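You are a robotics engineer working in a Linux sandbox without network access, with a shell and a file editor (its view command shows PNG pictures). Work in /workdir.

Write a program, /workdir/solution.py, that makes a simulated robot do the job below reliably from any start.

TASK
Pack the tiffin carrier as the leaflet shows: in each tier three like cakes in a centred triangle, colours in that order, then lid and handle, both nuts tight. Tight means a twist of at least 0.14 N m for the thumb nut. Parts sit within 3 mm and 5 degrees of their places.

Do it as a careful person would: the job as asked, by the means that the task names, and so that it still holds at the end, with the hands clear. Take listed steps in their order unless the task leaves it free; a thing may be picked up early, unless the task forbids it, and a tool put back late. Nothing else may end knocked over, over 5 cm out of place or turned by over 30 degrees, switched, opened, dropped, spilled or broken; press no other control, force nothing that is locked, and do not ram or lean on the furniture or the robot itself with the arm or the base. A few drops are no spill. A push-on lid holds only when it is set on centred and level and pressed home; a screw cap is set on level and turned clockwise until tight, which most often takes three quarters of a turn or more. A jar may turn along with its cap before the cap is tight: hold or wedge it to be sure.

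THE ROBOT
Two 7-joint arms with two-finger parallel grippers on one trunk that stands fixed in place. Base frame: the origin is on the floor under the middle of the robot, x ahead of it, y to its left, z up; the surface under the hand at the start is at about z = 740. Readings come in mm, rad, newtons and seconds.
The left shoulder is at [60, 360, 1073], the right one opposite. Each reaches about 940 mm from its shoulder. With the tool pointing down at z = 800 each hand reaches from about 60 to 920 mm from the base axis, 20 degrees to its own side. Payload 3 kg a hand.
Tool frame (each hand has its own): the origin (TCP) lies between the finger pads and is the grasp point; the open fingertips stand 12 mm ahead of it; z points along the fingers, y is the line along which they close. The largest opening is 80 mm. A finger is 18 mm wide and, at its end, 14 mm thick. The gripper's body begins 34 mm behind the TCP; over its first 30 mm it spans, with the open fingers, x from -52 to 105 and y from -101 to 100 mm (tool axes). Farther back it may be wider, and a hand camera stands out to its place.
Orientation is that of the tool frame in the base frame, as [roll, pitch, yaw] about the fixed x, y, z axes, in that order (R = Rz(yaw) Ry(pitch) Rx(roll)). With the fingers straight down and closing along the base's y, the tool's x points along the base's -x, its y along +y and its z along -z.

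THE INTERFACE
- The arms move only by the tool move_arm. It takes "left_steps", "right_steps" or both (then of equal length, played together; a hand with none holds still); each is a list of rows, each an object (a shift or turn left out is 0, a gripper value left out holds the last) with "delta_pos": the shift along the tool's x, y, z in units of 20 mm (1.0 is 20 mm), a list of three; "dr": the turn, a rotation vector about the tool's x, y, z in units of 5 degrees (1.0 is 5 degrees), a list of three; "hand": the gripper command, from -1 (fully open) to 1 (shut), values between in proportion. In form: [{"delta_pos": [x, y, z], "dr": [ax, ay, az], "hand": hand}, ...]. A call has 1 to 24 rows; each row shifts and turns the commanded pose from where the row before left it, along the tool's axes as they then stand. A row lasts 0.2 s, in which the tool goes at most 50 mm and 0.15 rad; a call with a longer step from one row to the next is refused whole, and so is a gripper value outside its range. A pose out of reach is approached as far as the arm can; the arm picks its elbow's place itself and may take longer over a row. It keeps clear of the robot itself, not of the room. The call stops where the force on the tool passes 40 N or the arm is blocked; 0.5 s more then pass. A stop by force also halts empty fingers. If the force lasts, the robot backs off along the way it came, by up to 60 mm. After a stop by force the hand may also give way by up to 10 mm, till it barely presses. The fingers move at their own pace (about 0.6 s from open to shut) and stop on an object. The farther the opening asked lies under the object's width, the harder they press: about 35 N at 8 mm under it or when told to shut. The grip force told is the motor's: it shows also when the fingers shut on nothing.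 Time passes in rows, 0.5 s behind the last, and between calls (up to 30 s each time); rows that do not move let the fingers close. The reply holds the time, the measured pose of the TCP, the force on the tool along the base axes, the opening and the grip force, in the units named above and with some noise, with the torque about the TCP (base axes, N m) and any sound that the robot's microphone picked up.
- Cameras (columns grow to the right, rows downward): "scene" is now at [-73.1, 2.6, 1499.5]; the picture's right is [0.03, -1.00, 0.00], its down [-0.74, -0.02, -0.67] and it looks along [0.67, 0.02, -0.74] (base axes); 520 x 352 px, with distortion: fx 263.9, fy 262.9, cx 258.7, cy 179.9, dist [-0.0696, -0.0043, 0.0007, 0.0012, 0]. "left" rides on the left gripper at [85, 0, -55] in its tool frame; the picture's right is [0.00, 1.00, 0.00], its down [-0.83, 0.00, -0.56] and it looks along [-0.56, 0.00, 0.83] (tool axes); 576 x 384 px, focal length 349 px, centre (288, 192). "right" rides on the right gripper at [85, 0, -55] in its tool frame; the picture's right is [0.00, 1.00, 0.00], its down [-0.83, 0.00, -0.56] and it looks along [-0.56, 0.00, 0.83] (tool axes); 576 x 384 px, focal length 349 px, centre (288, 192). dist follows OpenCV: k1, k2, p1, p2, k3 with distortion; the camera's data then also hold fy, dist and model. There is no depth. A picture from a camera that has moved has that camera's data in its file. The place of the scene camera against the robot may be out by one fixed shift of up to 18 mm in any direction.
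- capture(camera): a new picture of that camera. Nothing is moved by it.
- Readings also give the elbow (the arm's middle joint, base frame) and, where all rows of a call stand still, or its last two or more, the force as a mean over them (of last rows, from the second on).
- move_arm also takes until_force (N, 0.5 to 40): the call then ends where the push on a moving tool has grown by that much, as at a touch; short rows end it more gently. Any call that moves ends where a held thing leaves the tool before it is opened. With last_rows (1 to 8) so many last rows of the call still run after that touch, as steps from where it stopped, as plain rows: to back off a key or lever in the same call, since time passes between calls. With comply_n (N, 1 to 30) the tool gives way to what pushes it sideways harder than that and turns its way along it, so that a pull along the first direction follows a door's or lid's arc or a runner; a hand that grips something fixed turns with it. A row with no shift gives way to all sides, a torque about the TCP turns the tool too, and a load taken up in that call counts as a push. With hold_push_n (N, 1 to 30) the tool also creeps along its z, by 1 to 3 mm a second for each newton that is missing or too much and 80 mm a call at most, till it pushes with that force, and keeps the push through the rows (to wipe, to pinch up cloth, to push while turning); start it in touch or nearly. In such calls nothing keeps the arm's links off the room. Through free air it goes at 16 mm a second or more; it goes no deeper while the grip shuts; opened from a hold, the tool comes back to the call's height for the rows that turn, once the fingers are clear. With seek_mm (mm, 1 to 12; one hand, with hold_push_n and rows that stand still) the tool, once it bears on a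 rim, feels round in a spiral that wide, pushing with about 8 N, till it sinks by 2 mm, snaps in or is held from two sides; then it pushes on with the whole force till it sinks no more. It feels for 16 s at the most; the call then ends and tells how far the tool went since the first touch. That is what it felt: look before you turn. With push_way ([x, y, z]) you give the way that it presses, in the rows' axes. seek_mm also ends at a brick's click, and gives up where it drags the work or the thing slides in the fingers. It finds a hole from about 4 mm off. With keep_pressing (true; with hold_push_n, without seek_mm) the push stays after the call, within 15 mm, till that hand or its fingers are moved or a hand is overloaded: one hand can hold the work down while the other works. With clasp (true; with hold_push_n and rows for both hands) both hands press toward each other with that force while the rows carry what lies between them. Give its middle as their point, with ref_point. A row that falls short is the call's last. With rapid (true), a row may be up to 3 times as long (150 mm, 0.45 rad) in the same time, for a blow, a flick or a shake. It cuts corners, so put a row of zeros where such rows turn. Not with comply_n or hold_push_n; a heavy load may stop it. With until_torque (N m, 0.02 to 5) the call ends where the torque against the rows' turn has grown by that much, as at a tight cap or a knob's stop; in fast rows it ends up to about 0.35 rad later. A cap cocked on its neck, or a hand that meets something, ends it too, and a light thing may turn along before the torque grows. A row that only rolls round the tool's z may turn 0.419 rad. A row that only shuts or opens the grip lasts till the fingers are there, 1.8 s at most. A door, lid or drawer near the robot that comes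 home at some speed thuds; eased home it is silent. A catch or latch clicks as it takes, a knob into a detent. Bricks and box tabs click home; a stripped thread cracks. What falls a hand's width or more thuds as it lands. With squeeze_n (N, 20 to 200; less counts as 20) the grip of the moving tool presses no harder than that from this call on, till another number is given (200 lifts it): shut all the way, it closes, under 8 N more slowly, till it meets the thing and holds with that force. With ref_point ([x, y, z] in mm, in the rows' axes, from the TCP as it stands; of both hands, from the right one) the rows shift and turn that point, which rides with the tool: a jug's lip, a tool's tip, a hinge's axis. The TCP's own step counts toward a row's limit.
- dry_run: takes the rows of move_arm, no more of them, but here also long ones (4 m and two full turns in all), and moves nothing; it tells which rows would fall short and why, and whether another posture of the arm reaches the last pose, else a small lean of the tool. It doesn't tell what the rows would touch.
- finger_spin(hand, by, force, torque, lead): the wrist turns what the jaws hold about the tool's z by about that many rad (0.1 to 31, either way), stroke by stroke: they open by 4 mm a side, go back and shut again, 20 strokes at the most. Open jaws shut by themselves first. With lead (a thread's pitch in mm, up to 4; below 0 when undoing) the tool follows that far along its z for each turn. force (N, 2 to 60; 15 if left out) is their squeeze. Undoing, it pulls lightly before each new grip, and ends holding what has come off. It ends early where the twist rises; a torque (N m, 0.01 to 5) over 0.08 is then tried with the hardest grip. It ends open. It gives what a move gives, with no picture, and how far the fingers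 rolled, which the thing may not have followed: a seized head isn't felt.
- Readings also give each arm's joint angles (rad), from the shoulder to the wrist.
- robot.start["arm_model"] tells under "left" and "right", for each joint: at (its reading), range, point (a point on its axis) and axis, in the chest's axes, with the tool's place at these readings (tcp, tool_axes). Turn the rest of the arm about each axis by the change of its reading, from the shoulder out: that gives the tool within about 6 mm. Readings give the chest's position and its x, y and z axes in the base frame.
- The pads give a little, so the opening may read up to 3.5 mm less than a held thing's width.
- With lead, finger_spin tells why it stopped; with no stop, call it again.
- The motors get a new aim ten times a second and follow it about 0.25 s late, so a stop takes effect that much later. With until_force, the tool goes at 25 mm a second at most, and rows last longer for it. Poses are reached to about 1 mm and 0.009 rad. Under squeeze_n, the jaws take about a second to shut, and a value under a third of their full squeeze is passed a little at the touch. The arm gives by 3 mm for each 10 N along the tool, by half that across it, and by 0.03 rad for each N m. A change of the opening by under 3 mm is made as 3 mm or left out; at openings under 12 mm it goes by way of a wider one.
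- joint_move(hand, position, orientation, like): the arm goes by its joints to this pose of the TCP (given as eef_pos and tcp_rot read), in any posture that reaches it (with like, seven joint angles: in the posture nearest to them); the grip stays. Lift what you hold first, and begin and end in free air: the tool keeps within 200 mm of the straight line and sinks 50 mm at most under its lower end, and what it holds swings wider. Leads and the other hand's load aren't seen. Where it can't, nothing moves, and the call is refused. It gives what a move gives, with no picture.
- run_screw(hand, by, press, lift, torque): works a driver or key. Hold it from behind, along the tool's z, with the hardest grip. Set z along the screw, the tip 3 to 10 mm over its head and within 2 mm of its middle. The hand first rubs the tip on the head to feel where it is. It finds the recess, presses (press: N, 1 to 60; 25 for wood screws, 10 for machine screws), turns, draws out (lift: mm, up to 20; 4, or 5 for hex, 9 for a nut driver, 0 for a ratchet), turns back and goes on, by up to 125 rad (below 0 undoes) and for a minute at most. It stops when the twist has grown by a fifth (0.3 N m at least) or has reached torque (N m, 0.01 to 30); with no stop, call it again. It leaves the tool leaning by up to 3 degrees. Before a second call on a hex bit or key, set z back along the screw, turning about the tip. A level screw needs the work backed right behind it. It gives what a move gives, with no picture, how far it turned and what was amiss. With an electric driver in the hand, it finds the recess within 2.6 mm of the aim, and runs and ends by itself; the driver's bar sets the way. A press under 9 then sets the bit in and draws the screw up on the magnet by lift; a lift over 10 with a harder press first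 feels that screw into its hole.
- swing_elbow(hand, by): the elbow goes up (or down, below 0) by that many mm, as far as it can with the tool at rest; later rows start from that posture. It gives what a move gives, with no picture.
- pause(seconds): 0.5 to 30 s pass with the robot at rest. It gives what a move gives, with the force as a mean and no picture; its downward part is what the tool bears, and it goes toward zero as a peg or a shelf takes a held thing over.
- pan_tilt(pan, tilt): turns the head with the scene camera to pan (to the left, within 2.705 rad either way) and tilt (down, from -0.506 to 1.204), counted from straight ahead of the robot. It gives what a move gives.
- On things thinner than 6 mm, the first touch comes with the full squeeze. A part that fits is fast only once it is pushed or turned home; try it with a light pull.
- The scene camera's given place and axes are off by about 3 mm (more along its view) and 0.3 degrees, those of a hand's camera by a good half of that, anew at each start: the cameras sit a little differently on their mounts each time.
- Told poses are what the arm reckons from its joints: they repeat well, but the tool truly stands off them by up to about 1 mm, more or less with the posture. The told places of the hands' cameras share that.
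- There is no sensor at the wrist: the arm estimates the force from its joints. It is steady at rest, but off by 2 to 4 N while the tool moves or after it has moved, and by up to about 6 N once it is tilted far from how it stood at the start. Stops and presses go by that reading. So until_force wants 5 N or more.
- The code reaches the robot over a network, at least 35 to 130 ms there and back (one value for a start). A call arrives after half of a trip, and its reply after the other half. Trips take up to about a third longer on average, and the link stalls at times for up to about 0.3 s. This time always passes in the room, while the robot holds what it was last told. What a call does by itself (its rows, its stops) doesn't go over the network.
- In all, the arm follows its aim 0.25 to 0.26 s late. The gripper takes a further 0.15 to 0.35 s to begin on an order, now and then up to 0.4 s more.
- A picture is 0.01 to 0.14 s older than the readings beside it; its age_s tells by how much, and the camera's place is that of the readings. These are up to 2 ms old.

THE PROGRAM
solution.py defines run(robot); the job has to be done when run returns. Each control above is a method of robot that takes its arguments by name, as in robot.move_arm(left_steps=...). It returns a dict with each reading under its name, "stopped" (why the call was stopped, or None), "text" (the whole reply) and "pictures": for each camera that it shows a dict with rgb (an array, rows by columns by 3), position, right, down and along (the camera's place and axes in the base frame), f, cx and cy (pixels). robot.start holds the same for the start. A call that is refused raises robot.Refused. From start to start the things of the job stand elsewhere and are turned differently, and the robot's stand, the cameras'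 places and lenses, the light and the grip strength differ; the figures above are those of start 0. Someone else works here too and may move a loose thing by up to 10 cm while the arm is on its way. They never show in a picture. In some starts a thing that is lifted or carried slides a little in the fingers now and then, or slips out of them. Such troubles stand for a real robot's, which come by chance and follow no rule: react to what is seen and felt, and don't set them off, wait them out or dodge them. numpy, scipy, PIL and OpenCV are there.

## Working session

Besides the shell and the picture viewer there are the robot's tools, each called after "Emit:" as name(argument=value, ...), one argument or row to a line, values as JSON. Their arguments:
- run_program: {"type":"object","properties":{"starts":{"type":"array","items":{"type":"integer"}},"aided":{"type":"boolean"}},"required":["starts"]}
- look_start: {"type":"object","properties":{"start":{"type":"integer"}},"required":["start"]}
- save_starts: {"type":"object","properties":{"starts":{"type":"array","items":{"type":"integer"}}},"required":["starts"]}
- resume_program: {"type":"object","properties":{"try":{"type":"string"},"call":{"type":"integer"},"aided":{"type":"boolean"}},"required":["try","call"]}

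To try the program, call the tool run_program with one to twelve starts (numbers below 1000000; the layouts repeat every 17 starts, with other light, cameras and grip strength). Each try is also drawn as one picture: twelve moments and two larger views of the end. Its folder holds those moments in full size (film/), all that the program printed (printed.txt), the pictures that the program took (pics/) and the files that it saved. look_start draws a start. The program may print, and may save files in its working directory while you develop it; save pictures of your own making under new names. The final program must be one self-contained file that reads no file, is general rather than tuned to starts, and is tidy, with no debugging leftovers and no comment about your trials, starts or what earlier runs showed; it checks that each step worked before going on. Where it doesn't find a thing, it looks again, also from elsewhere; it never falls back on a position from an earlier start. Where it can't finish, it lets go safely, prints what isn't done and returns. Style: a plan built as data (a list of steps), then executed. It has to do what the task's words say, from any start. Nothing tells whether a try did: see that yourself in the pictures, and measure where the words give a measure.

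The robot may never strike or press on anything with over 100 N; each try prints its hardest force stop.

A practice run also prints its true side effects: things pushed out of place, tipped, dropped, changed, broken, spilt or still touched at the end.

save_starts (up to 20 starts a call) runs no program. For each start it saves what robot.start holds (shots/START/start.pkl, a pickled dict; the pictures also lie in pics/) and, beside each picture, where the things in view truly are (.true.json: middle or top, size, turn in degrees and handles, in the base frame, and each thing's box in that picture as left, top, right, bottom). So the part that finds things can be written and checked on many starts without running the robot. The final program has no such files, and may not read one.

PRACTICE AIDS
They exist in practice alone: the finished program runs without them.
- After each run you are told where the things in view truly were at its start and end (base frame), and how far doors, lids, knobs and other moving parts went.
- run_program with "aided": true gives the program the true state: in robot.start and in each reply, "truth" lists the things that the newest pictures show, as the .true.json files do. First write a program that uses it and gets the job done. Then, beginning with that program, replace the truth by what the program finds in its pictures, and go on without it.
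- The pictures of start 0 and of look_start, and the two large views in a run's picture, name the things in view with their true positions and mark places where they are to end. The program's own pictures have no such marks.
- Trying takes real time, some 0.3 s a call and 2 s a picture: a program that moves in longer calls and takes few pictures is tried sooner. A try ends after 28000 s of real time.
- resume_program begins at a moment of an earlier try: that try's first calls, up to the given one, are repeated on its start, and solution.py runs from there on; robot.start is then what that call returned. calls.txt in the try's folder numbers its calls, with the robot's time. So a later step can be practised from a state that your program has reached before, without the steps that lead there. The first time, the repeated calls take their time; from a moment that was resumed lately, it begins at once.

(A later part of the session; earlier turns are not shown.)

Emit:
run_program(
  starts=[324,325,326,327,328,329,330,331,332,333,334,337],
)

```text
start 324: the program ran to its end; ended at 1778 s after 801 calls; force stops 0; side effects: none; picture: runs/090_start324/film.png
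truly, at the start (base frame, mm): tiffin frame middle [671.0, 48.0, 830.0], turned -77.0 degrees; tiffin tier middle [687.0, 249.0, 763.0], turned 178.0 degrees; ang ku cake middle [559.0, -221.0, 757.0], turned -50.0 degrees; ang ku cake middle [836.0, -362.0, 751.0], turned -113.0 degrees; ang ku cake middle [713.0, -333.0, 751.0], turned -42.0 degrees; tiffin tier middle [726.0, -187.0, 763.0], turned 30.0 degrees; pandan cup cake middle [485.0, -227.0, 757.0], turned -2.0 degrees; pandan cup cake middle [798.0, -46.0, 751.0], turned -70.0 degrees; pandan cup cake middle [467.0, -339.0, 757.0], turned 141.0 degrees; tiffin tier middle [739.0, 509.0, 763.0], turned -29.0 degrees; apam cake middle [463.0, 119.0, 753.0], turned 110.0 degrees; apam cake middle [512.0, -457.0, 753.0], turned 128.0 degrees; apam cake middle [719.0, -426.0, 753.0], turned -77.0 degrees; tiffin lid middle [502.0, 284.0, 755.0], turned -81.0 degrees; tiffin handle middle [528.0, 42.0, 762.0], turned -82.0 degrees; thumb nut middle [735.0, 348.0, 747.0], turned 106.0 degrees
truly, at the end (base frame, mm): tiffin frame middle [629.0, 90.0, 830.0], turned -78.0 degrees; tiffin tier middle [628.0, 90.0, 771.0], turned 102.0 degrees; tiffin tier middle [629.0, 90.0, 813.0], turned 102.0 degrees; tiffin tier middle [629.0, 90.0, 855.0], turned -78.0 degrees; tiffin lid middle [630.0, 92.0, 889.0], turned -98.0 degrees; tiffin handle middle [629.0, 90.0, 926.0], turned -77.0 degrees; thumb nut middle [612.0, 167.0, 917.0], turned 76.0 degrees; thumb nut middle [645.0, 13.0, 917.0], turned 38.0 degrees
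The carrier is packed.

start 325: the program ran to its end; ended at 1895 s after 866 calls; force stops 0; side effects: none; picture: runs/090_start325/film.png
truly, at the start (base frame, mm): tiffin frame middle [677.0, -11.0, 830.0], turned -90.0 degrees; tiffin tier middle [809.0, 202.0, 763.0], turned -93.0 degrees; ang ku cake middle [820.0, -49.0, 751.0], turned 128.0 degrees; ang ku cake middle [586.0, -247.0, 757.0], turned 162.0 degrees; ang ku cake middle [466.0, -213.0, 751.0], turned -148.0 degrees; tiffin tier middle [835.0, -278.0, 763.0], turned 91.0 degrees; pandan cup cake middle [715.0, -227.0, 751.0], turned 158.0 degrees; pandan cup cake middle [704.0, -154.0, 751.0], turned -8.0 degrees; pandan cup cake middle [479.0, -372.0, 751.0], turned 136.0 degrees; tiffin tier middle [573.0, 405.0, 763.0], turned -34.0 degrees; apam cake middle [494.0, -12.0, 753.0], turned 30.0 degrees; apam cake middle [832.0, -447.0, 753.0], turned 44.0 degrees; apam cake middle [574.0, -354.0, 759.0], turned -90.0 degrees; tiffin lid middle [579.0, 209.0, 755.0], turned -80.0 degrees; tiffin handle middle [579.0, -13.0, 762.0], turned -93.0 degrees; thumb nut middle [863.0, 337.0, 747.0], turned 151.0 degrees
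truly, at the end (base frame, mm): tiffin frame middle [616.0, 9.0, 830.0], turned -92.0 degrees; tiffin tier middle [617.0, 9.0, 771.0], turned -92.0 degrees; tiffin tier middle [617.0, 10.0, 813.0], turned 88.0 degrees; tiffin tier middle [617.0, 8.0, 855.0], turned -92.0 degrees; tiffin lid middle [618.0, 9.0, 889.0], turned -102.0 degrees; tiffin handle middle [617.0, 9.0, 926.0], turned -92.0 degrees; thumb nut middle [613.0, -70.0, 917.0], turned 83.0 degrees; thumb nut middle [619.0, 88.0, 917.0], turned -16.0 degrees
The carrier is packed.

start 326: the program ran to its end; ended at 2293 s after 1044 calls; force stops 0; side effects: none; picture: runs/090_start326/film.png
truly, at the start (base frame, mm): tiffin frame middle [761.0, 92.0, 830.0], turned -88.0 degrees; tiffin tier middle [811.0, 326.0, 763.0], turned 4.0 degrees; ang ku cake middle [525.0, -186.0, 751.0], turned -134.0 degrees; ang ku cake middle [540.0, -92.0, 754.0], turned 90.0 degrees; ang ku cake middle [609.0, -64.0, 757.0], turned 110.0 degrees; tiffin tier middle [850.0, -154.0, 763.0], turned -7.0 degrees; pandan cup cake middle [809.0, -271.0, 751.0], turned 151.0 degrees; pandan cup cake middle [872.0, 22.0, 751.0], turned -144.0 degrees; pandan cup cake middle [603.0, -175.0, 757.0], turned -107.0 degrees; tiffin tier middle [788.0, 557.0, 763.0], turned -101.0 degrees; apam cake middle [601.0, -343.0, 759.0], turned 25.0 degrees; apam cake middle [547.0, 71.0, 753.0], turned -128.0 degrees; apam cake middle [757.0, -377.0, 753.0], turned -94.0 degrees; tiffin lid middle [600.0, 304.0, 755.0], turned -79.0 degrees; tiffin handle middle [616.0, 95.0, 762.0], turned -88.0 degrees; thumb nut middle [898.0, 168.0, 747.0], turned 61.0 degrees
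truly, at the end (base frame, mm): tiffin frame middle [597.0, 353.0, 830.0], turned -41.0 degrees; tiffin tier middle [597.0, 354.0, 771.0], turned -41.0 degrees; tiffin tier middle [598.0, 353.0, 813.0], turned -41.0 degrees; tiffin tier middle [597.0, 353.0, 855.0], turned -41.0 degrees; tiffin lid middle [597.0, 353.0, 889.0], turned -100.0 degrees; tiffin handle middle [596.0, 354.0, 926.0], turned 140.0 degrees; thumb nut middle [656.0, 301.0, 917.0], turned 111.0 degrees; thumb nut middle [537.0, 405.0, 917.0], turned -46.0 degrees
second thumb nut: there is no way to fetch the thumb nut
The carrier is packed.

start 327: the program ran to its end; ended at 2039 s after 960 calls; force stops 0; side effects: none; picture: runs/090_start327/film.png
truly, at the start (base frame, mm): tiffin frame middle [676.0, -6.0, 830.0], turned -89.0 degrees; tiffin tier middle [721.0, 197.0, 763.0], turned -84.0 degrees; ang ku cake middle [503.0, 63.0, 751.0], turned 6.0 degrees; ang ku cake middle [603.0, -373.0, 757.0], turned 85.0 degrees; ang ku cake middle [514.0, -457.0, 755.0], turned 28.0 degrees; tiffin tier middle [750.0, -215.0, 763.0], turned -98.0 degrees; pandan cup cake middle [854.0, -466.0, 751.0], turned -83.0 degrees; pandan cup cake middle [833.0, 16.0, 751.0], turned 0.0 degrees; pandan cup cake middle [469.0, -381.0, 751.0], turned -46.0 degrees; tiffin tier middle [596.0, 472.0, 763.0], turned 117.0 degrees; apam cake middle [891.0, -298.0, 753.0], turned 83.0 degrees; apam cake middle [556.0, -272.0, 759.0], turned -90.0 degrees; apam cake middle [646.0, -501.0, 753.0], turned 157.0 degrees; tiffin lid middle [548.0, 224.0, 755.0], turned 78.0 degrees; tiffin handle middle [569.0, 37.0, 762.0], turned -80.0 degrees; thumb nut middle [895.0, 336.0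, 747.0], turned 43.0 degrees
truly, at the end (base frame, mm): tiffin frame middle [554.0, -8.0, 830.0], turned -91.0 degrees; tiffin tier middle [554.0, -8.0, 771.0], turned -91.0 degrees; tiffin tier middle [554.0, -7.0, 813.0], turned -91.0 degrees; tiffin tier middle [554.0, -8.0, 855.0], turned 90.0 degrees; tiffin lid middle [554.0, -6.0, 889.0], turned 57.0 degrees; tiffin handle middle [553.0, -7.0, 926.0], turned -91.0 degrees; thumb nut middle [553.0, -87.0, 917.0], turned -38.0 degrees; thumb nut middle [555.0, 71.0, 917.0], turned 22.0 degrees
The carrier is packed.

start 328: the program ran to its end; ended at 1872 s after 855 calls; force stops 0; side effects: none; picture: runs/090_start328/film.png
truly, at the start (base frame, mm): tiffin frame middle [653.0, 120.0, 830.0], turned 180.0 degrees; tiffin tier middle [726.0, 321.0, 763.0], turned -86.0 degrees; ang ku cake middle [667.0, -325.0, 751.0], turned 134.0 degrees; ang ku cake middle [448.0, 138.0, 751.0], turned -92.0 degrees; ang ku cake middle [447.0, 30.0, 751.0], turned -4.0 degrees; tiffin tier middle [829.0, -245.0, 763.0], turned -66.0 degrees; pandan cup cake middle [530.0, -311.0, 757.0], turned 79.0 degrees; pandan cup cake middle [466.0, -322.0, 757.0], turned 115.0 degrees; pandan cup cake middle [554.0, -185.0, 757.0], turned 33.0 degrees; tiffin tier middle [606.0, 537.0, 763.0], turned -172.0 degrees; apam cake middle [648.0, -403.0, 753.0], turned 129.0 degrees; apam cake middle [410.0, -140.0, 753.0], turned -100.0 degrees; apam cake middle [571.0, -26.0, 759.0], turned -141.0 degrees; tiffin lid middle [534.0, 345.0, 755.0], turned -70.0 degrees; tiffin handle middle [517.0, 118.0, 762.0], turned -91.0 degrees; thumb nut middle [766.0, 497.0, 747.0], turned -115.0 degrees
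truly, at the end (base frame, mm): tiffin frame middle [657.0, 106.0, 830.0], turned -176.0 degrees; tiffin tier middle [657.0, 105.0, 771.0], turned 4.0 degrees; tiffin tier middle [657.0, 105.0, 813.0], turned -176.0 degrees; tiffin tier middle [657.0, 106.0, 855.0], turned -175.0 degrees; tiffin lid middle [657.0, 107.0, 889.0], turned -85.0 degrees; tiffin handle middle [658.0, 105.0, 926.0], turned -175.0 degrees; thumb nut middle [578.0, 100.0, 917.0], turned -75.0 degrees; thumb nut middle [736.0, 111.0, 917.0], turned 144.0 degrees
second thumb nut: the carrier is not where it was
The carrier is packed.

start 329: the program ran to its end; ended at 1927 s after 877 calls; force stops 0; side effects: none; picture: runs/090_start329/film.png
truly, at the start (base frame, mm): tiffin frame middle [697.0, 47.0, 830.0], turned -15.0 degrees; tiffin tier middle [778.0, 249.0, 763.0], turned -85.0 degrees; ang ku cake middle [472.0, -281.0, 751.0], turned 85.0 degrees; ang ku cake middle [477.0, -194.0, 751.0], turned -178.0 degrees; ang ku cake middle [753.0, -340.0, 751.0], turned -171.0 degrees; tiffin tier middle [811.0, -171.0, 763.0], turned 91.0 degrees; pandan cup cake middle [598.0, -254.0, 757.0], turned -48.0 degrees; pandan cup cake middle [646.0, -341.0, 757.0], turned 156.0 degrees; pandan cup cake middle [670.0, -444.0, 756.0], turned -56.0 degrees; tiffin tier middle [627.0, 471.0, 763.0], turned 109.0 degrees; apam cake middle [512.0, -54.0, 753.0], turned 126.0 degrees; apam cake middle [498.0, 87.0, 753.0], turned 56.0 degrees; apam cake middle [574.0, -389.0, 759.0], turned -99.0 degrees; tiffin lid middle [566.0, 250.0, 755.0], turned -69.0 degrees; tiffin handle middle [565.0, 55.0, 762.0], turned -90.0 degrees; thumb nut middle [877.0, 469.0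, 747.0], turned -176.0 degrees
truly, at the end (base frame, mm): tiffin frame middle [676.0, 49.0, 830.0], turned -59.0 degrees; tiffin tier middle [677.0, 50.0, 771.0], turned -59.0 degrees; tiffin tier middle [677.0, 50.0, 813.0], turned 121.0 degrees; tiffin tier middle [676.0, 50.0, 855.0], turned 121.0 degrees; tiffin lid middle [677.0, 51.0, 889.0], turned -88.0 degrees; tiffin handle middle [676.0, 50.0, 926.0], turned 122.0 degrees; thumb nut middle [717.0, -18.0, 917.0], turned 137.0 degrees; thumb nut middle [636.0, 117.0, 917.0], turned -54.0 degrees
The carrier is packed.

start 330: the program ran to its end; ended at 1828 s after 846 calls; force stops 0; side effects: none; picture: runs/090_start330/film.png
truly, at the start (base frame, mm): tiffin frame middle [708.0, 15.0, 830.0], turned -5.0 degrees; tiffin tier middle [683.0, 197.0, 763.0], turned -177.0 degrees; ang ku cake middle [529.0, -157.0, 757.0], turned 79.0 degrees; ang ku cake middle [723.0, -342.0, 751.0], turned 35.0 degrees; ang ku cake middle [417.0, -227.0, 751.0], turned 75.0 degrees; tiffin tier middle [755.0, -192.0, 763.0], turned 175.0 degrees; pandan cup cake middle [431.0, -337.0, 751.0], turned -153.0 degrees; pandan cup cake middle [443.0, -40.0, 751.0], turned -3.0 degrees; pandan cup cake middle [496.0, -307.0, 757.0], turned -69.0 degrees; tiffin tier middle [569.0, 528.0, 763.0], turned -27.0 degrees; apam cake middle [582.0, -262.0, 759.0], turned -163.0 degrees; apam cake middle [676.0, -418.0, 753.0], turned 179.0 degrees; apam cake middle [498.0, -399.0, 759.0], turned -59.0 degrees; tiffin lid middle [482.0, 315.0, 755.0], turned -171.0 degrees; tiffin handle middle [491.0, 104.0, 762.0], turned 92.0 degrees; thumb nut middle [784.0, 300.0, 747.0], turned 82.0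 degrees
truly, at the end (base frame, mm): tiffin frame middle [669.0, 42.0, 830.0], turned -2.0 degrees; tiffin tier middle [670.0, 42.0, 771.0], turned 177.0 degrees; tiffin tier middle [669.0, 43.0, 813.0], turned 178.0 degrees; tiffin tier middle [669.0, 42.0, 855.0], turned -2.0 degrees; tiffin lid middle [669.0, 42.0, 889.0], turned 167.0 degrees; tiffin handle middle [668.0, 43.0, 926.0], turned -2.0 degrees; thumb nut middle [590.0, 45.0, 917.0], turned 121.0 degrees; thumb nut middle [748.0, 39.0, 917.0], turned 83.0 degrees
The carrier is packed.

start 331: the program ran to its end; ended at 1817 s after 818 calls; force stops 0; side effects: none; picture: runs/090_start331/film.png
truly, at the start (base frame, mm): tiffin frame middle [649.0, -11.0, 830.0], turned -92.0 degrees; tiffin tier middle [793.0, 213.0, 763.0], turned 140.0 degrees; ang ku cake middle [793.0, 65.0, 751.0], turned 78.0 degrees; ang ku cake middle [548.0, -241.0, 757.0], turned 91.0 degrees; ang ku cake middle [685.0, -365.0, 751.0], turned -42.0 degrees; tiffin tier middle [806.0, -217.0, 763.0], turned 152.0 degrees; pandan cup cake middle [483.0, -166.0, 751.0], turned -155.0 degrees; pandan cup cake middle [466.0, -272.0, 751.0], turned -78.0 degrees; pandan cup cake middle [798.0, -464.0, 751.0], turned 105.0 degrees; tiffin tier middle [568.0, 436.0, 763.0], turned 164.0 degrees; apam cake middle [585.0, -430.0, 759.0], turned -123.0 degrees; apam cake middle [648.0, -166.0, 758.0], turned 143.0 degrees; apam cake middle [477.0, -339.0, 753.0], turned -78.0 degrees; tiffin lid middle [546.0, 211.0, 755.0], turned -102.0 degrees; tiffin handle middle [509.0, 8.0, 762.0], turned 102.0 degrees; thumb nut middle [728.0, 354.0, 747.0], turned 43.0 degrees
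truly, at the end (base frame, mm): tiffin frame middle [648.0, -12.0, 830.0], turned -93.0 degrees; tiffin tier middle [649.0, -12.0, 771.0], turned 87.0 degrees; tiffin tier middle [648.0, -11.0, 813.0], turned -93.0 degrees; tiffin tier middle [649.0, -12.0, 855.0], turned 87.0 degrees; tiffin lid middle [649.0, -11.0, 889.0], turned -126.0 degrees; tiffin handle middle [648.0, -11.0, 926.0], turned 88.0 degrees; thumb nut middle [652.0, 67.0, 917.0], turned -1.0 degrees; thumb nut middle [644.0, -91.0, 917.0], turned -123.0 degrees
The carrier is packed.

start 332: the program ran to its end; ended at 2135 s after 971 calls; force stops 0; side effects: none; picture: runs/090_start332/film.png
truly, at the start (base frame, mm): tiffin frame middle [673.0, 144.0, 830.0], turned -88.0 degrees; tiffin tier middle [769.0, 387.0, 763.0], turned -73.0 degrees; ang ku cake middle [817.0, 166.0, 751.0], turned 42.0 degrees; ang ku cake middle [472.0, -9.0, 751.0], turned 99.0 degrees; ang ku cake middle [669.0, -240.0, 751.0], turned -160.0 degrees; tiffin tier middle [790.0, -78.0, 763.0], turned -169.0 degrees; pandan cup cake middle [482.0, 216.0, 751.0], turned -25.0 degrees; pandan cup cake middle [495.0, 80.0, 751.0], turned -129.0 degrees; pandan cup cake middle [483.0, -231.0, 751.0], turned 157.0 degrees; tiffin tier middle [662.0, 607.0, 763.0], turned 99.0 degrees; apam cake middle [590.0, -289.0, 759.0], turned -54.0 degrees; apam cake middle [518.0, -292.0, 759.0], turned -109.0 degrees; apam cake middle [729.0, -221.0, 753.0], turned -81.0 degrees; tiffin lid middle [573.0, 365.0, 755.0], turned -86.0 degrees; tiffin handle middle [559.0, 165.0, 762.0], turned -96.0 degrees; thumb nut middle [876.0, 101.0, 747.0], turned 21.0 degrees
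truly, at the end (base frame, mm): tiffin frame middle [609.0, 123.0, 830.0], turned -44.0 degrees; tiffin tier middle [609.0, 123.0, 771.0], turned -44.0 degrees; tiffin tier middle [609.0, 122.0, 813.0], turned -44.0 degrees; tiffin tier middle [609.0, 124.0, 855.0], turned 136.0 degrees; tiffin lid middle [609.0, 124.0, 889.0], turned -119.0 degrees; tiffin handle middle [610.0, 123.0, 926.0], turned 137.0 degrees; thumb nut middle [552.0, 178.0, 917.0], turned -97.0 degrees; thumb nut middle [666.0, 68.0, 917.0], turned -69.0 degrees
The carrier is packed.

start 333: the program ran to its end; ended at 2021 s after 932 calls; force stops 0; side effects: none; picture: runs/090_start333/film.png
truly, at the start (base frame, mm): tiffin frame middle [690.0, 0.0, 830.0], turned -90.0 degrees; tiffin tier middle [732.0, 205.0, 763.0], turned -79.0 degrees; ang ku cake middle [488.0, 73.0, 751.0], turned 17.0 degrees; ang ku cake middle [483.0, -264.0, 755.0], turned 113.0 degrees; ang ku cake middle [711.0, -442.0, 751.0], turned 69.0 degrees; tiffin tier middle [853.0, -197.0, 763.0], turned 11.0 degrees; pandan cup cake middle [508.0, -1.0, 751.0], turned 67.0 degrees; pandan cup cake middle [556.0, -468.0, 751.0], turned 6.0 degrees; pandan cup cake middle [536.0, -359.0, 757.0], turned 92.0 degrees; tiffin tier middle [617.0, 416.0, 763.0], turned 172.0 degrees; apam cake middle [604.0, -131.0, 759.0], turned -117.0 degrees; apam cake middle [585.0, -231.0, 759.0], turned 79.0 degrees; apam cake middle [491.0, -100.0, 753.0], turned 76.0 degrees; tiffin lid middle [537.0, 181.0, 755.0], turned -87.0 degrees; tiffin handle middle [582.0, 7.0, 762.0], turned -81.0 degrees; thumb nut middle [836.0, 372.0, 747.0], turned 163.0 degrees
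truly, at the end (base frame, mm): tiffin frame middle [690.0, 0.0, 830.0], turned -92.0 degrees; tiffin tier middle [690.0, 0.0, 771.0], turned -92.0 degrees; tiffin tier middle [690.0, -1.0, 813.0], turned 87.0 degrees; tiffin tier middle [691.0, 0.0, 855.0], turned 88.0 degrees; tiffin lid middle [692.0, -1.0, 889.0], turned -90.0 degrees; tiffin handle middle [691.0, 0.0, 926.0], turned -92.0 degrees; thumb nut middle [687.0, -79.0, 917.0], turned -28.0 degrees; thumb nut middle [694.0, 79.0, 917.0], turned -118.0 degrees; kuih board middle [560.0, -284.0, 743.0], turned -92.0 degrees
second thumb nut: the left arm stopped short: stopped in row 3 (left hand): the held thing left the tool; the commanded pose is now the measured one
The carrier is packed.

start 334: the program ran to its end; ended at 1849 s after 850 calls; force stops 0; side effects: none; picture: runs/090_start334/film.png
truly, at the start (base frame, mm): tiffin frame middle [639.0, -57.0, 830.0], turned -91.0 degrees; tiffin tier middle [768.0, 210.0, 763.0], turned 90.0 degrees; ang ku cake middle [445.0, -286.0, 755.0], turned -8.0 degrees; ang ku cake middle [430.0, -2.0, 751.0], turned -1.0 degrees; ang ku cake middle [728.0, -198.0, 751.0], turned 82.0 degrees; tiffin tier middle [723.0, -439.0, 763.0], turned 3.0 degrees; pandan cup cake middle [809.0, -195.0, 751.0], turned 70.0 degrees; pandan cup cake middle [533.0, -182.0, 757.0], turned 5.0 degrees; pandan cup cake middle [420.0, -422.0, 751.0], turned 118.0 degrees; tiffin tier middle [553.0, 379.0, 763.0], turned 48.0 degrees; apam cake middle [467.0, -101.0, 753.0], turned -95.0 degrees; apam cake middle [605.0, -327.0, 756.0], turned 150.0 degrees; apam cake middle [429.0, -203.0, 753.0], turned 108.0 degrees; tiffin lid middle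 [523.0, 176.0, 755.0], turned -94.0 degrees; tiffin handle middle [531.0, -15.0, 762.0], turned -86.0 degrees; thumb nut middle [640.0, 125.0, 747.0], turned -40.0 degrees
truly, at the end (base frame, mm): tiffin frame middle [640.0, -37.0, 830.0], turned -93.0 degrees; tiffin tier middle [641.0, -37.0, 771.0], turned 87.0 degrees; tiffin tier middle [641.0, -36.0, 813.0], turned 87.0 degrees; tiffin tier middle [640.0, -38.0, 855.0], turned 87.0 degrees; tiffin lid middle [641.0, -37.0, 889.0], turned -107.0 degrees; tiffin handle middle [640.0, -37.0, 926.0], turned -93.0 degrees; thumb nut middle [644.0, 42.0, 917.0], turned -11.0 degrees; thumb nut middle [635.0, -116.0, 917.0], turned 77.0 degrees; kuih board middle [525.0, -335.0, 743.0], turned -90.0 degrees
The carrier is packed.

start 337: the program ran to its end; ended at 1752 s after 792 calls; force stops 0; side effects: none; picture: runs/090_start337/film.png
truly, at the start (base frame, mm): tiffin frame middle [721.0, 43.0, 830.0], turned 89.0 degrees; tiffin tier middle [755.0, 272.0, 763.0], turned -81.0 degrees; ang ku cake middle [492.0, -349.0, 757.0], turned -92.0 degrees; ang ku cake middle [629.0, -413.0, 751.0], turned -25.0 degrees; ang ku cake middle [518.0, -10.0, 751.0], turned 36.0 degrees; tiffin tier middle [748.0, -128.0, 763.0], turned 180.0 degrees; pandan cup cake middle [702.0, -272.0, 751.0], turned -6.0 degrees; pandan cup cake middle [611.0, -273.0, 751.0], turned 146.0 degrees; pandan cup cake middle [431.0, -146.0, 751.0], turned 72.0 degrees; tiffin tier middle [536.0, 531.0, 763.0], turned 128.0 degrees; apam cake middle [428.0, 7.0, 753.0], turned -111.0 degrees; apam cake middle [517.0, -445.0, 753.0], turned -88.0 degrees; apam cake middle [810.0, -229.0, 753.0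], turned 100.0 degrees; tiffin lid middle [518.0, 220.0, 755.0], turned 21.0 degrees; tiffin handle middle [522.0, 65.0, 762.0], turned -3.0 degrees; thumb nut middle [685.0, 463.0, 747.0], turned 73.0 degrees
truly, at the end (base frame, mm): tiffin frame middle [701.0, 5.0, 830.0], turned 88.0 degrees; tiffin tier middle [702.0, 4.0, 771.0], turned -92.0 degrees; tiffin tier middle [702.0, 5.0, 813.0], turned -92.0 degrees; tiffin tier middle [702.0, 6.0, 855.0], turned 88.0 degrees; tiffin lid middle [703.0, 6.0, 889.0], turned 9.0 degrees; tiffin handle middle [702.0, 6.0, 926.0], turned 88.0 degrees; thumb nut middle [704.0, 84.0, 917.0], turned 21.0 degrees; thumb nut middle [698.0, -74.0, 917.0], turned 98.0 degrees
The carrier is packed.
```

```bash
cd /workdir; ls; ls dev; wc -l dev/*.py; ls runs | tail -15
```

```text
__pycache__
bak
dev
pics
runs
shots
solution.py
start0
tmp
base0.py
base1.py
build.sh
e1.py
e10.py
e11.py
e12.py
e2.py
e3.py
e4.py
e5.py
e5_body.py
e6.py
e6_body.py
e7.py
e8.py
e9.py
final.py
full.py
lab.py
mkresume.py
p0_head.py
p1_geom.py
p2_parts.py
p3_fit.py
p4_arm.py
p5_room.py
p6_hands.py
p7_pack.py
p8_plan.py
rec.py
resume.py
short.py
show.py
sim.py
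state3.py
survey.py
x_touch.py
    43 dev/base0.py
    59 dev/base1.py
    14 dev/e1.py
    31 dev/e10.py
    24 dev/e11.py
    26 dev/e12.py
    32 dev/e2.py
    31 dev/e3.py
    12 dev/e4.py
    55 dev/e5.py
    42 dev/e5_body.py
    44 dev/e6.py
    31 dev/e6_body.py
    18 dev/e7.py
    35 dev/e8.py
    29 dev/e9.py
    19 dev/final.py
     4 dev/full.py
    85 dev/lab.py
    27 dev/mkresume.py
    15 dev/p0_head.py
   158 dev/p1_geom.py
   284 dev/p2_parts.py
   274 dev/p3_fit.py
   210 dev/p4_arm.py
   225 dev/p5_room.py
   526 dev/p6_hands.py
   353 dev/p7_pack.py
    49 dev/p8_plan.py
    43 dev/rec.py
    20 dev/resume.py
     5 dev/short.py
    29 dev/show.py
    81 dev/sim.py
    13 dev/state3.py
     6 dev/survey.py
    20 dev/x_touch.py
  2972 total
088_start322
088_start323
089_start204
090_start324
090_start325
090_start326
090_start327
090_start328
090_start329
090_start330
090_start331
090_start332
090_start333
090_start334
090_start337
```

```bash
cd /workdir; cat dev/final.py; cat dev/p0_head.py dev/p8_plan.py dev/p7_pack.py
```

```text
"""Builds the final solution.py from the modules and checks it for leftovers."""
import ast, glob, re, sys, collections
text = ''.join(open(f).read() for f in sorted(glob.glob('/workdir/dev/p[0-9]_*.py')))
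text = ''.join(l for l in text.splitlines(True) if not l.rstrip().endswith('# DEV'))
text = re.sub(r'\n{4,}', '\n\n\n', text).rstrip() + '\n'
text = re.sub(r'\n+(# -{10,} .*)\n', r'\n\n\n\1\n', text)
text = re.sub(r'(import Rotation)\n+', r'\1\n\n\n', text)
tree = ast.parse(text)
words = collections.Counter(re.findall(r'[A-Za-z_]\w*', text))
names = {n.name for n in ast.walk(tree) if isinstance(n, (ast.FunctionDef, ast.ClassDef))} | {n.id for n in ast.walk(tree) if isinstance(n, ast.Name)} | {n.attr for n in ast.walk(tree) if isinstance(n, ast.Attribute) and isinstance(n.ctx, ast.Store)} | {n.arg for n in ast.walk(tree) if isinstance(n, ast.arg)}
import builtins
print('once:', sorted(n for n in names if words[n] == 1 and not hasattr(builtins, n)))
for f in ast.walk(tree):
    if isinstance(f, ast.FunctionDef):
        loads = {n.id for n in ast.walk(f) if isinstance(n, ast.Name) and isinstance(n.ctx, ast.Load)}
        stores = {n.id for n in ast.walk(f) if isinstance(n, ast.Name) and isinstance(n.ctx, ast.Store)} | {a.arg for a in f.args.args}
        if stores - loads - {'_', 'self'}: print('unused in', f.name, stores - loads - {'_', 'self'})
print('lines', text.count('\n'), 'long', [i + 1 for i, l in enumerate(text.split('\n')) if len(l) > 120], 'leftovers', re.findall(r'LOG|DEV|note\(|TAG|open\(|pickle|truth', text))
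open(sys.argv[1], 'w').write(text)
"""Packs the tiffin carrier in the order of its leaflet.

Lengths are in mm and angles in degrees. A pose is a 4 x 4 matrix in the base frame. A part's own
origin is the middle of its underside, with x along the line through its two holes or rods.
"""
import functools
import itertools
import math
from collections import Counter, namedtuple

import cv2
import numpy as np
from scipy.spatial import ConvexHull, cKDTree
from scipy.spatial.transform import Rotation



# ---------------------------------------------------------------- the plan

Step = namedtuple('Step', 'name action arguments', defaults=[()])
# The seat abreast of the rods comes first: between two neighbours the hand could hardly get at it.
TRIANGLE = [26 * toward(angle) + TIER_FLOOR * UP for angle in (90, 210, 330)]
TRIES = 10

PLAN = [
    Step('find the parts', Packer.find_parts),
    Step('gauge the hand cameras', Packer.gauge_cameras),
    Step('stand the frame within reach', Packer.ready_frame),
    Step('green tier onto the rods', Packer.fill, (GREEN_TIER, FRAME, [DISH_FLOOR * UP])),
    Step('three red cakes', Packer.fill, (ANG_KU, GREEN_TIER, TRIANGLE)),
    Step('pink tier onto the rods', Packer.fill, (PINK_TIER, FRAME, [(DISH_FLOOR + TIER_PITCH) * UP])),
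    Step('three green cakes', Packer.fill, (PANDAN, PINK_TIER, TRIANGLE)),
    Step('cream tier onto the rods', Packer.fill, (CREAM_TIER, FRAME, [(DISH_FLOOR + 2 * TIER_PITCH) * UP])),
    Step('three yellow cakes', Packer.fill, (APAM, CREAM_TIER, TRIANGLE)),
    Step('lid', Packer.fill, (LID, CREAM_TIER, [TIER_PITCH * UP])),
    Step('handle', Packer.fill, (HANDLE, FRAME, [HANDLE_SEAT * UP])),
    Step('first thumb nut', Packer.fasten, (HOLES[0],)),
    Step('second thumb nut', Packer.fasten, (HOLES[1],)),
]
LAST_STEP = Step('hands clear', Packer.withdraw)


def carry_out(packer, step):
    """Does a step, taking stock afresh after each setback; returns whether it got done."""
    TAG[0] = step.name  # DEV
    for setbacks in range(TRIES):
        try:
            if setbacks:
                packer.recover()
            step.action(packer, *step.arguments)
            return True
        except Trouble as trouble:
            print(f'{step.name}: {trouble}')
            note('TROUBLE', packer.arms[0].readings['time'], trouble)  # DEV
    return False


def run(robot):
    packer = Packer(robot)
    ROOM.append(packer)  # DEV
    undone = list(itertools.dropwhile(functools.partial(carry_out, packer), PLAN))
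    if not carry_out(packer, LAST_STEP):
        undone.append(LAST_STEP)
    print('Not done: ' + ', '.join(step.name for step in undone) if undone else 'The carrier is packed.')


# ---------------------------------------------------------------- packing

# How far a thing may be off in a fit: a part of the carrier, one just set down, one in the hand.
NUDGED, JUST_SET, CAKE_SET = (1.5, 0.4, 0.1, 0.5), (3, 2, 1, 2), (3, 0.02, 0.1, 1)
IN_HAND, CAKE_IN_HAND = (2, 2, 1.5, 3), (0.2, 0.3, 0.1, 1)
THREADING_TRIES = [(0, 0, 0)] * 3 + [(1.3, 0, 0), (-1.3, 0, 0), (0, 1.3, 0), (0, -1.3, 0)]
STROKE, TIGHT, TIGHT_ENOUGH = 114.0, 0.2, 0.16


class Packer(Site):
    """Builds the carrier up, one part at a time."""

    def __init__(self, robot):
        super().__init__(robot)
        self.retakes = Counter()

    def find_parts(self):
        for shift in ((0, 0, 0), (-40, 60, -30), (30, -70, 10)):
            self.survey(vec(*shift))
            if self.packed:
                self.find_carrier()
            if not self.missing():
                return
        raise Trouble('not found: ' + ', '.join(self.missing()))

    def gauge_cameras(self):
        for arm in self.arms:
            big = [thing for thing in self.things if thing.kind in (FRAME, *TIERS)]
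            nearest = min(big, key=lambda thing: level_distance(thing.place, arm.shoulder) + 100 * self.whim())
            self.calibrate(arm, nearest)

    def ready_frame(self):
        self.make_room()
        frame = self.one(FRAME)
        for arm in self.arms:
            self.calibrate(arm, frame)
        if toward(yaw_of(frame.pose) + 90)[0] < 0:
            frame.pose = frame.pose @ pose(yaw=180)
        self.packed, self.site = [frame], Thing(CARRIER, frame.pose)

    def find_carrier(self):
        """Finds the carrier anew, and any cake that has fallen into its top tier."""
        top = self.carrier()[-1]
        arm = self.nearest_arm(top.place)
        views = [self.look_at(arm, top.place + 30 * UP, 300, aside * arm.sign, -25) for aside in (10, -80)]
        chart = Chart(views, top.place - 200, top.place + 200)
        top_kind = FITTED_HANDLE if top.kind is HANDLE else top.kind
        found = next(self.recognise(top_kind, chart, self.others(*self.packed), top.place[2]), None)
        if found:
            self.follow(top, found.pose)
        for kind in CAKES if top.kind in TIERS else ():
            for cake in self.recognise(kind, chart, self.things, top.place[2] + TIER_FLOOR):
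                if kind.name in self.missing() and level_distance(cake.place, top.place) < 50:
                    self.things.append(cake)
                    self.packed.append(cake)
        self.inspect(arm)

    def recover(self):
        """Frees both hands and takes stock afresh; an empty frame may have to be drawn near again."""
        self.restlessness = 3.0
        self.withdraw()
        unfilled = len(self.packed) == 1
        if unfilled:
            self.packed = []
        self.find_parts()
        if self.packed_of(HANDLE):
            self.ready_nuts()
        for kind, fallen_kind in FALLEN.items():
            for fallen in self.loose(fallen_kind):
                self.stand_up(fallen, kind)
        if unfilled:
            self.ready_frame()

    def ready_nuts(self):
        """Sees to nuts that have come to lie too near the carrier to be gripped, or upside down."""
        for nut in self.movable():
            if not any(self.picks(nut, nut.pose, GRIPS[nut.kind].grasps, *self.movable())):
                self.draw_carrier_from(nut)
            self.examine(nut)
        for nut in self.loose(UPTURNED_NUT):
            self.turn_onto_rim(nut)
            self.withdraw()
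            self.find_parts()

    def draw_carrier_from(self, thing):
        """Slides the carrier by its handle until a hand can get at the thing."""
        frame, lane_past = self.one(FRAME), self.within_grasp(thing)
        slide = self.plan_slide({}, self.strain_at,
                                lambda goal, _: 0 if lane_past(carried(goal, CARRIER.skin)) else np.inf)
        way = slide.cost < np.inf and self.slide_grip(slide.aim)
        if not way:
            raise Trouble(f'the {thing.kind.name} lies out of reach')
        arm, grasp = way.arm, inverse(frame.pose) @ way.tool
        self.make_way_for(arm)
        self.travel(arm, raised(way.tool, 50))
        arm.set_gap(way.gap)
        self.close_on(arm, self.one(HANDLE), way.tool)
        arm.load = None
        for where in slide_poses(frame.pose, slide.aim):
            arm.move(where @ grasp, stride=8)
            self.follow(frame, where)
        arm.set_gap(way.gap)
        arm.move(raised(arm.pose, 45), stride=12)
        self.find_carrier()
        self.site = Thing(CARRIER, frame.pose)

    def carrier(self):
        """The parts by which the carrier's place is told: the frame, the top of the stack and the handle."""
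        stack = sorted((thing for thing in self.packed if thing.kind in (*TIERS, LID)), key=lambda part: part.place[2])
        return [self.one(FRAME), *stack[-1:], *self.packed_of(HANDLE)]

    def follow(self, part, where, but=()):
        """Shifts and turns the packed things over the table so that this part comes to `where`."""
        turn = wrap(yaw_of(where) - yaw_of(part.pose), 180) if part.kind.period else 0
        change = pose(place_of(where) * (1, 1, 0), turn) @ pose(-part.place * (1, 1, 0))
        for thing in self.packed:
            if thing not in but:
                thing.pose = change @ thing.pose

    def centre_frame(self, part):
        """Takes the frame, of which little shows, to stand right under a part that its rods hold."""
        frame = self.one(FRAME)
        self.follow(frame, pose(part.place, yaw_of((part if part.kind.period else frame).pose)), but=self.others(frame))

    def fit_carrier(self, views, fresh=()):
        """Measures the carrier anew, together with fresh parts that have just been set on it."""
        parts = [part for part in self.carrier() if part not in fresh]
        frame, top, known = parts[0], parts[-1], {thing: thing.pose for thing in self.packed}
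        if level_distance(frame.place, top.place) > (4 if top.kind is LID else 2.5):
            self.centre_frame(top)
        shift = common_shift(parts, views[0], self.things, side=7)
        if norm(shift) > 1.2:
            self.follow(top, shifted(top.pose, shift))
        if self.packed_of(NUT) and len(views) > 1:
            # Tightening a nut may have turned the handle against the frame.
            fit({top: JUST_SET}, views, self.others(top), view_spread=0.2)
            self.centre_frame(top)
            search(frame, views, self.others(frame), side=1.5, yaw=1)
        for thing in fresh:
            if thing.kind in CAKES:
                self.ground(thing)
            search(thing, views[:1], self.others(thing), side=6)
        freedom = dict.fromkeys(parts, NUDGED)
        freedom.update({thing: CAKE_SET if thing.kind in CAKES else JUST_SET for thing in fresh})
        before = Thing(top.kind, top.pose)
        fit(freedom, views, self.others(*freedom), view_spread=0.2)
        self.follow(before, top.pose, but=freedom)
        LOG('carrier', self.arms[0], *freedom)  # DEV
        if not max(parts, key=lambda part: part.seen).confirmed:
            for thing, where in known.items():
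                thing.pose = where
            raise Trouble('the carrier is not where it was')

    def inspect(self, arm, fresh=()):
        top = self.carrier()[-1].place * (1, 1, 0.5) + (TABLE + ROD_TOP) / 2 * UP
        self.fit_carrier([self.look_at(arm, top, 230, aside * arm.sign, -22) for aside in (10, -80)], fresh)

    def sight_load(self, arm):
        """Measures how the load sits in the fingers; returns the view and how far the load had tipped."""
        self.check_grip(arm)
        view, load = arm.look(), arm.load
        kept, slid = Thing(load.kind, load.pose), Thing(load.kind, load.pose)
        search_in_hand(slid, view, GRIPS[load.kind].play)
        for trial in (kept, slid):
            fit({trial: CAKE_IN_HAND if load.kind in CAKES else IN_HAND}, [view])
        best = slid if slid.seen > 1.15 * kept.seen else kept
        LOG('sight', arm, load, kept, slid)  # DEV
        if not best.confirmed:
            raise Trouble(f'the {load.kind.name} cannot be made out in the hand')
        tipped = math.degrees(norm(twist_between(load.pose, best.pose)[3:]))
        load.pose = best.pose
        arm.take_up(load)
        return view, tipped

    def thread(self, arm, over_seat):
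        """Gets the load's holes over the tips of the rods, taking aim anew and a little aside after each miss."""
        load = arm.load
        meeting = ROD_TOP - (EAR_UNDER if load.kind in TIERS else 0)

        def sunk(depth):
            return arm.place[2] < over_seat(meeting - depth)[2, 3]

        for misses, aside in enumerate(THREADING_TRIES):
            if misses > 1 and load.kind is NUT:
                # A rod hardly shows against the handle, so the later tries go by the hole round it.
                self.centre_frame(self.one(HANDLE))
            aside = carried(pose(yaw=heading_of(arm.pose)), aside)
            arm.settle(shifted(over_seat(meeting + 7), aside), within=0.45)
            LOG('aligned', arm, twist_between(arm.pose, over_seat(meeting + 7)) * [1, 1, 1, 57, 57, 57])  # DEV
            caught = arm.press(shifted(over_seat(meeting - 9), aside), 6 if load.kind is NUT else 8, stride=2)
            level = self.sight_load(arm)[1] < 2.5
            LOG('engaged', arm, caught, load)  # DEV
            if level and load.kind is not NUT and not caught:
                return
            if level and load.kind is NUT and caught:
                if not sunk(3.1):
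                    # A clockwise turn under a light push lets the nut find the thread, which then holds it.
                    turned = arm.pose @ pose(yaw=np.clip(WRIST_RANGE + arm.wrist_turn(arm.pose), 5, 40))
                    arm.play(arm.rows(turned, stride=16) + [{}], hold_push_n=6)
                    LOG('twisted', arm, load)  # DEV
                if sunk(2):
                    return
            arm.move(over_seat(meeting + 18), stride=8)
            self.fit_carrier([self.sight_load(arm)[0]])
        raise Trouble(f'the {load.kind.name} does not go onto the rods')

    def put(self, arm, base, seat):
        """Brings the load over its seat, aligns it by sight and lowers it there."""
        load, frame = arm.load, self.one(FRAME)

        def over_seat(height):
            goal = levelled(base.pose) @ seat
            return raised(goal, frame.place[2] + height - goal[2, 3]) @ inverse(arm.hold)

        self.travel(arm, over_seat(OVER_RODS))
        self.fit_carrier([self.sight_load(arm)[0]])
        if load.kind.period or load.kind is NUT:
            self.thread(arm, over_seat)
        else:
            arm.settle(over_seat(ROD_TOP + 4), within=0.8)
            arm.move(over_seat(base.place[2] - frame.place[2] + TIER_RIM + 12), stride=15)
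            self.fit_carrier([self.sight_load(arm)[0]])
        if load.kind is not NUT:
            self.lower(arm, levelled(base.pose) @ seat)
        LOG('seated', arm, carried(inverse(base.pose), load.place))  # DEV
        self.let_go(arm)
        load.pose = levelled(base.pose) @ pose(place_of(seat))
        self.packed.append(load)

    def bring(self, kind, base, seat, stray=None):
        """Takes the stray, or else the handiest loose thing of a kind, to a seat on the base; returns the arm."""
        def way_from(where, thing):
            goal = raised(levelled(base.pose) @ pose(seat), CAKE_DROP * (kind in CAKES))
            return self.transfer(thing, where, [goal], GRIPS[kind].fine)

        def direct_way(thing):
            return None if self.on_tray_edge(thing) else way_from(thing.pose, thing)

        if not stray and not self.loose(kind):
            raise Trouble(f'no {kind.name} stands ready')
        thing = stray or min(self.loose(kind), key=lambda thing: getattr(direct_way(thing), 'cost', np.inf))
        for _ in range(4):
            way = direct_way(thing)
            if way and (kind.period or kind is NUT):
                self.inspect(way.arm)
            way = way and self.take(thing, lambda: direct_way(thing))
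            if way:
                self.packed = [other for other in self.packed if other is not thing]
                self.lift(way.arm)
                self.put(way.arm, base, pose(seat, yaw_of(way.goal) - yaw_of(base.pose)))
                return way.arm
            if thing in self.packed:
                break
            LOG('staging', self.arms[0], thing)  # DEV
            self.clear_way(thing, {})
            if not direct_way(thing):
                self.set_aside(thing, {}, suits=lambda spot: way_from(spot, thing))
        raise Trouble(f'no arm can pack the {kind.name}')

    def fill(self, kind, base_kind, seats):
        """Brings things of a kind to their seats on the base until each seat is seen to be filled."""
        base = self.one(base_kind)

        def sits(thing, seat):
            miss = carried(inverse(levelled(base.pose)), thing.place) - seat
            tolerance = 4.5 if kind.period else min(3.0, 2.2 + 0.4 * self.retakes[thing])
            return thing.confirmed and norm(miss[:2]) < tolerance and abs(miss[2]) < 2.5 and tilt_of(thing.pose) < 3

        placed = self.packed_of(kind)
        if placed:
            self.inspect(self.nearest_arm(base.place), placed)
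        for _ in range(len(seats) + 5):
            strays = [thing for thing in placed if not any(sits(thing, seat) for seat in seats)]
            empty = [seat for seat in seats if not any(sits(thing, seat) for thing in placed)]
            LOG('fill', self.arms[0], kind.name, [np.round(carried(inverse(levelled(base.pose)), t.place), 1).tolist() for t in placed], len(strays))  # DEV
            if not empty:
                return
            if strays:
                empty.sort(key=lambda seat: norm(carried(base.pose, seat) - strays[0].place))
                self.retakes[strays[0]] += 1
            arm = self.bring(kind, base, empty[0], *strays[:1])
            placed = self.packed_of(kind)
            self.inspect(arm, placed)
        raise Trouble(f'a {kind.name} does not stay in its place')

    def sight_nut(self, arm, nut, tool):
        """Measures a nut, and the carrier that may have turned along with it; returns its height over the handle."""
        views, handle, known = [], self.one(HANDLE), nut.place
        for turn in (STROKE, 0):
            self.travel(arm, raised(tool @ pose(yaw=turn), 45))
            views.append(arm.look())
        search(nut, views, side=7)
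        turned = Thing(HANDLE, shifted(handle.pose, nut.place - known))
        search(turned, views, [nut], yaw=40, pivot=nut.place)
        search(turned, views, [nut], side=2, yaw=1)
        fit({nut: (3, 5, 1, 1), turned: JUST_SET}, views, self.packed_of(NUT), view_spread=0.2)
        LOG('nut', arm, nut, turned)  # DEV
        if not nut.confirmed:
            self.packed.remove(nut)
        if not (nut.confirmed and turned.confirmed):
            raise Trouble('the thumb nut is not seen on its rod')
        self.follow(handle, turned.pose, but=[nut])
        return nut.place[2] - turned.place[2] - BAR_TOP

    def screw_down(self, arm, nut, grasp, turns):
        """Turns a nut stroke by stroke until it stalls twice running; after so many turns it must be down."""
        start, turned, stalls = nut.pose, 0.0, 0
        while stalls < 2:
            if turned > turns + 2:
                raise Trouble('the thumb nut does not grow tight')
            arm.move(grasp())
            reply = arm.call('finger_spin', hand=arm.side, by=math.radians(STROKE), lead=THREAD_PITCH,
                             torque=TIGHT if turned < turns + 0.5 else TIGHT_ENOUGH)
            LOG('stroke', arm, reply['fingers rolled'], reply['stopped'])  # DEV
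            if reply['stopped'] and 'twist' not in reply['stopped']:
                raise Trouble(f'the thumb nut cannot be turned: {reply["stopped"]}')
            stalls = stalls + 1 if reply['stopped'] else 0
            turned += reply['fingers rolled'] / math.tau
            nut.pose = raised(start, -THREAD_PITCH * min(turned, turns - 1))

    def fasten(self, x):
        """Sets a nut on the rod at x and turns it tight, in strokes that keep the fingers off the handle."""
        frame = self.one(FRAME)

        def nut_on_rod():
            rod = carried(frame.pose, (x, 0, 0))
            return next((nut for nut in self.packed_of(NUT) if level_distance(nut.place, rod) < 20), None)

        def stroke_start(heading):
            return tool_pose(nut.place + NUT_GRIP * UP, heading + STROKE / 2)

        def stroke_ease(way):
            return min(way[0].ease(stroke_start(way[1] - turn)) for turn in (0, STROKE / 2, STROKE))

        if not nut_on_rod():
            self.bring(NUT, frame, vec(x, 0, NUT_START))
        nut = nut_on_rod()
        headings = yaw_of(frame.pose), yaw_of(frame.pose) + 180
        arm, heading = max(itertools.product(self.arms, headings), key=stroke_ease)
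        grasp = functools.partial(stroke_start, heading)
        self.make_way_for(arm)
        arm.set_gap(GRIPS[NUT].opened)
        height = self.sight_nut(arm, nut, grasp())
        arm.settle(raised(grasp(), 15), within=0.8)
        if arm.press(grasp(), 8):
            raise Trouble('the fingers met something above the thumb nut')
        arm.settle(grasp())
        self.screw_down(arm, nut, grasp, height / THREAD_PITCH)
        arm.move(raised(arm.pose, 45), stride=12)
        if self.sight_nut(arm, nut, grasp()) > 4:
            raise Trouble('the thumb nut is not down on the handle')
```

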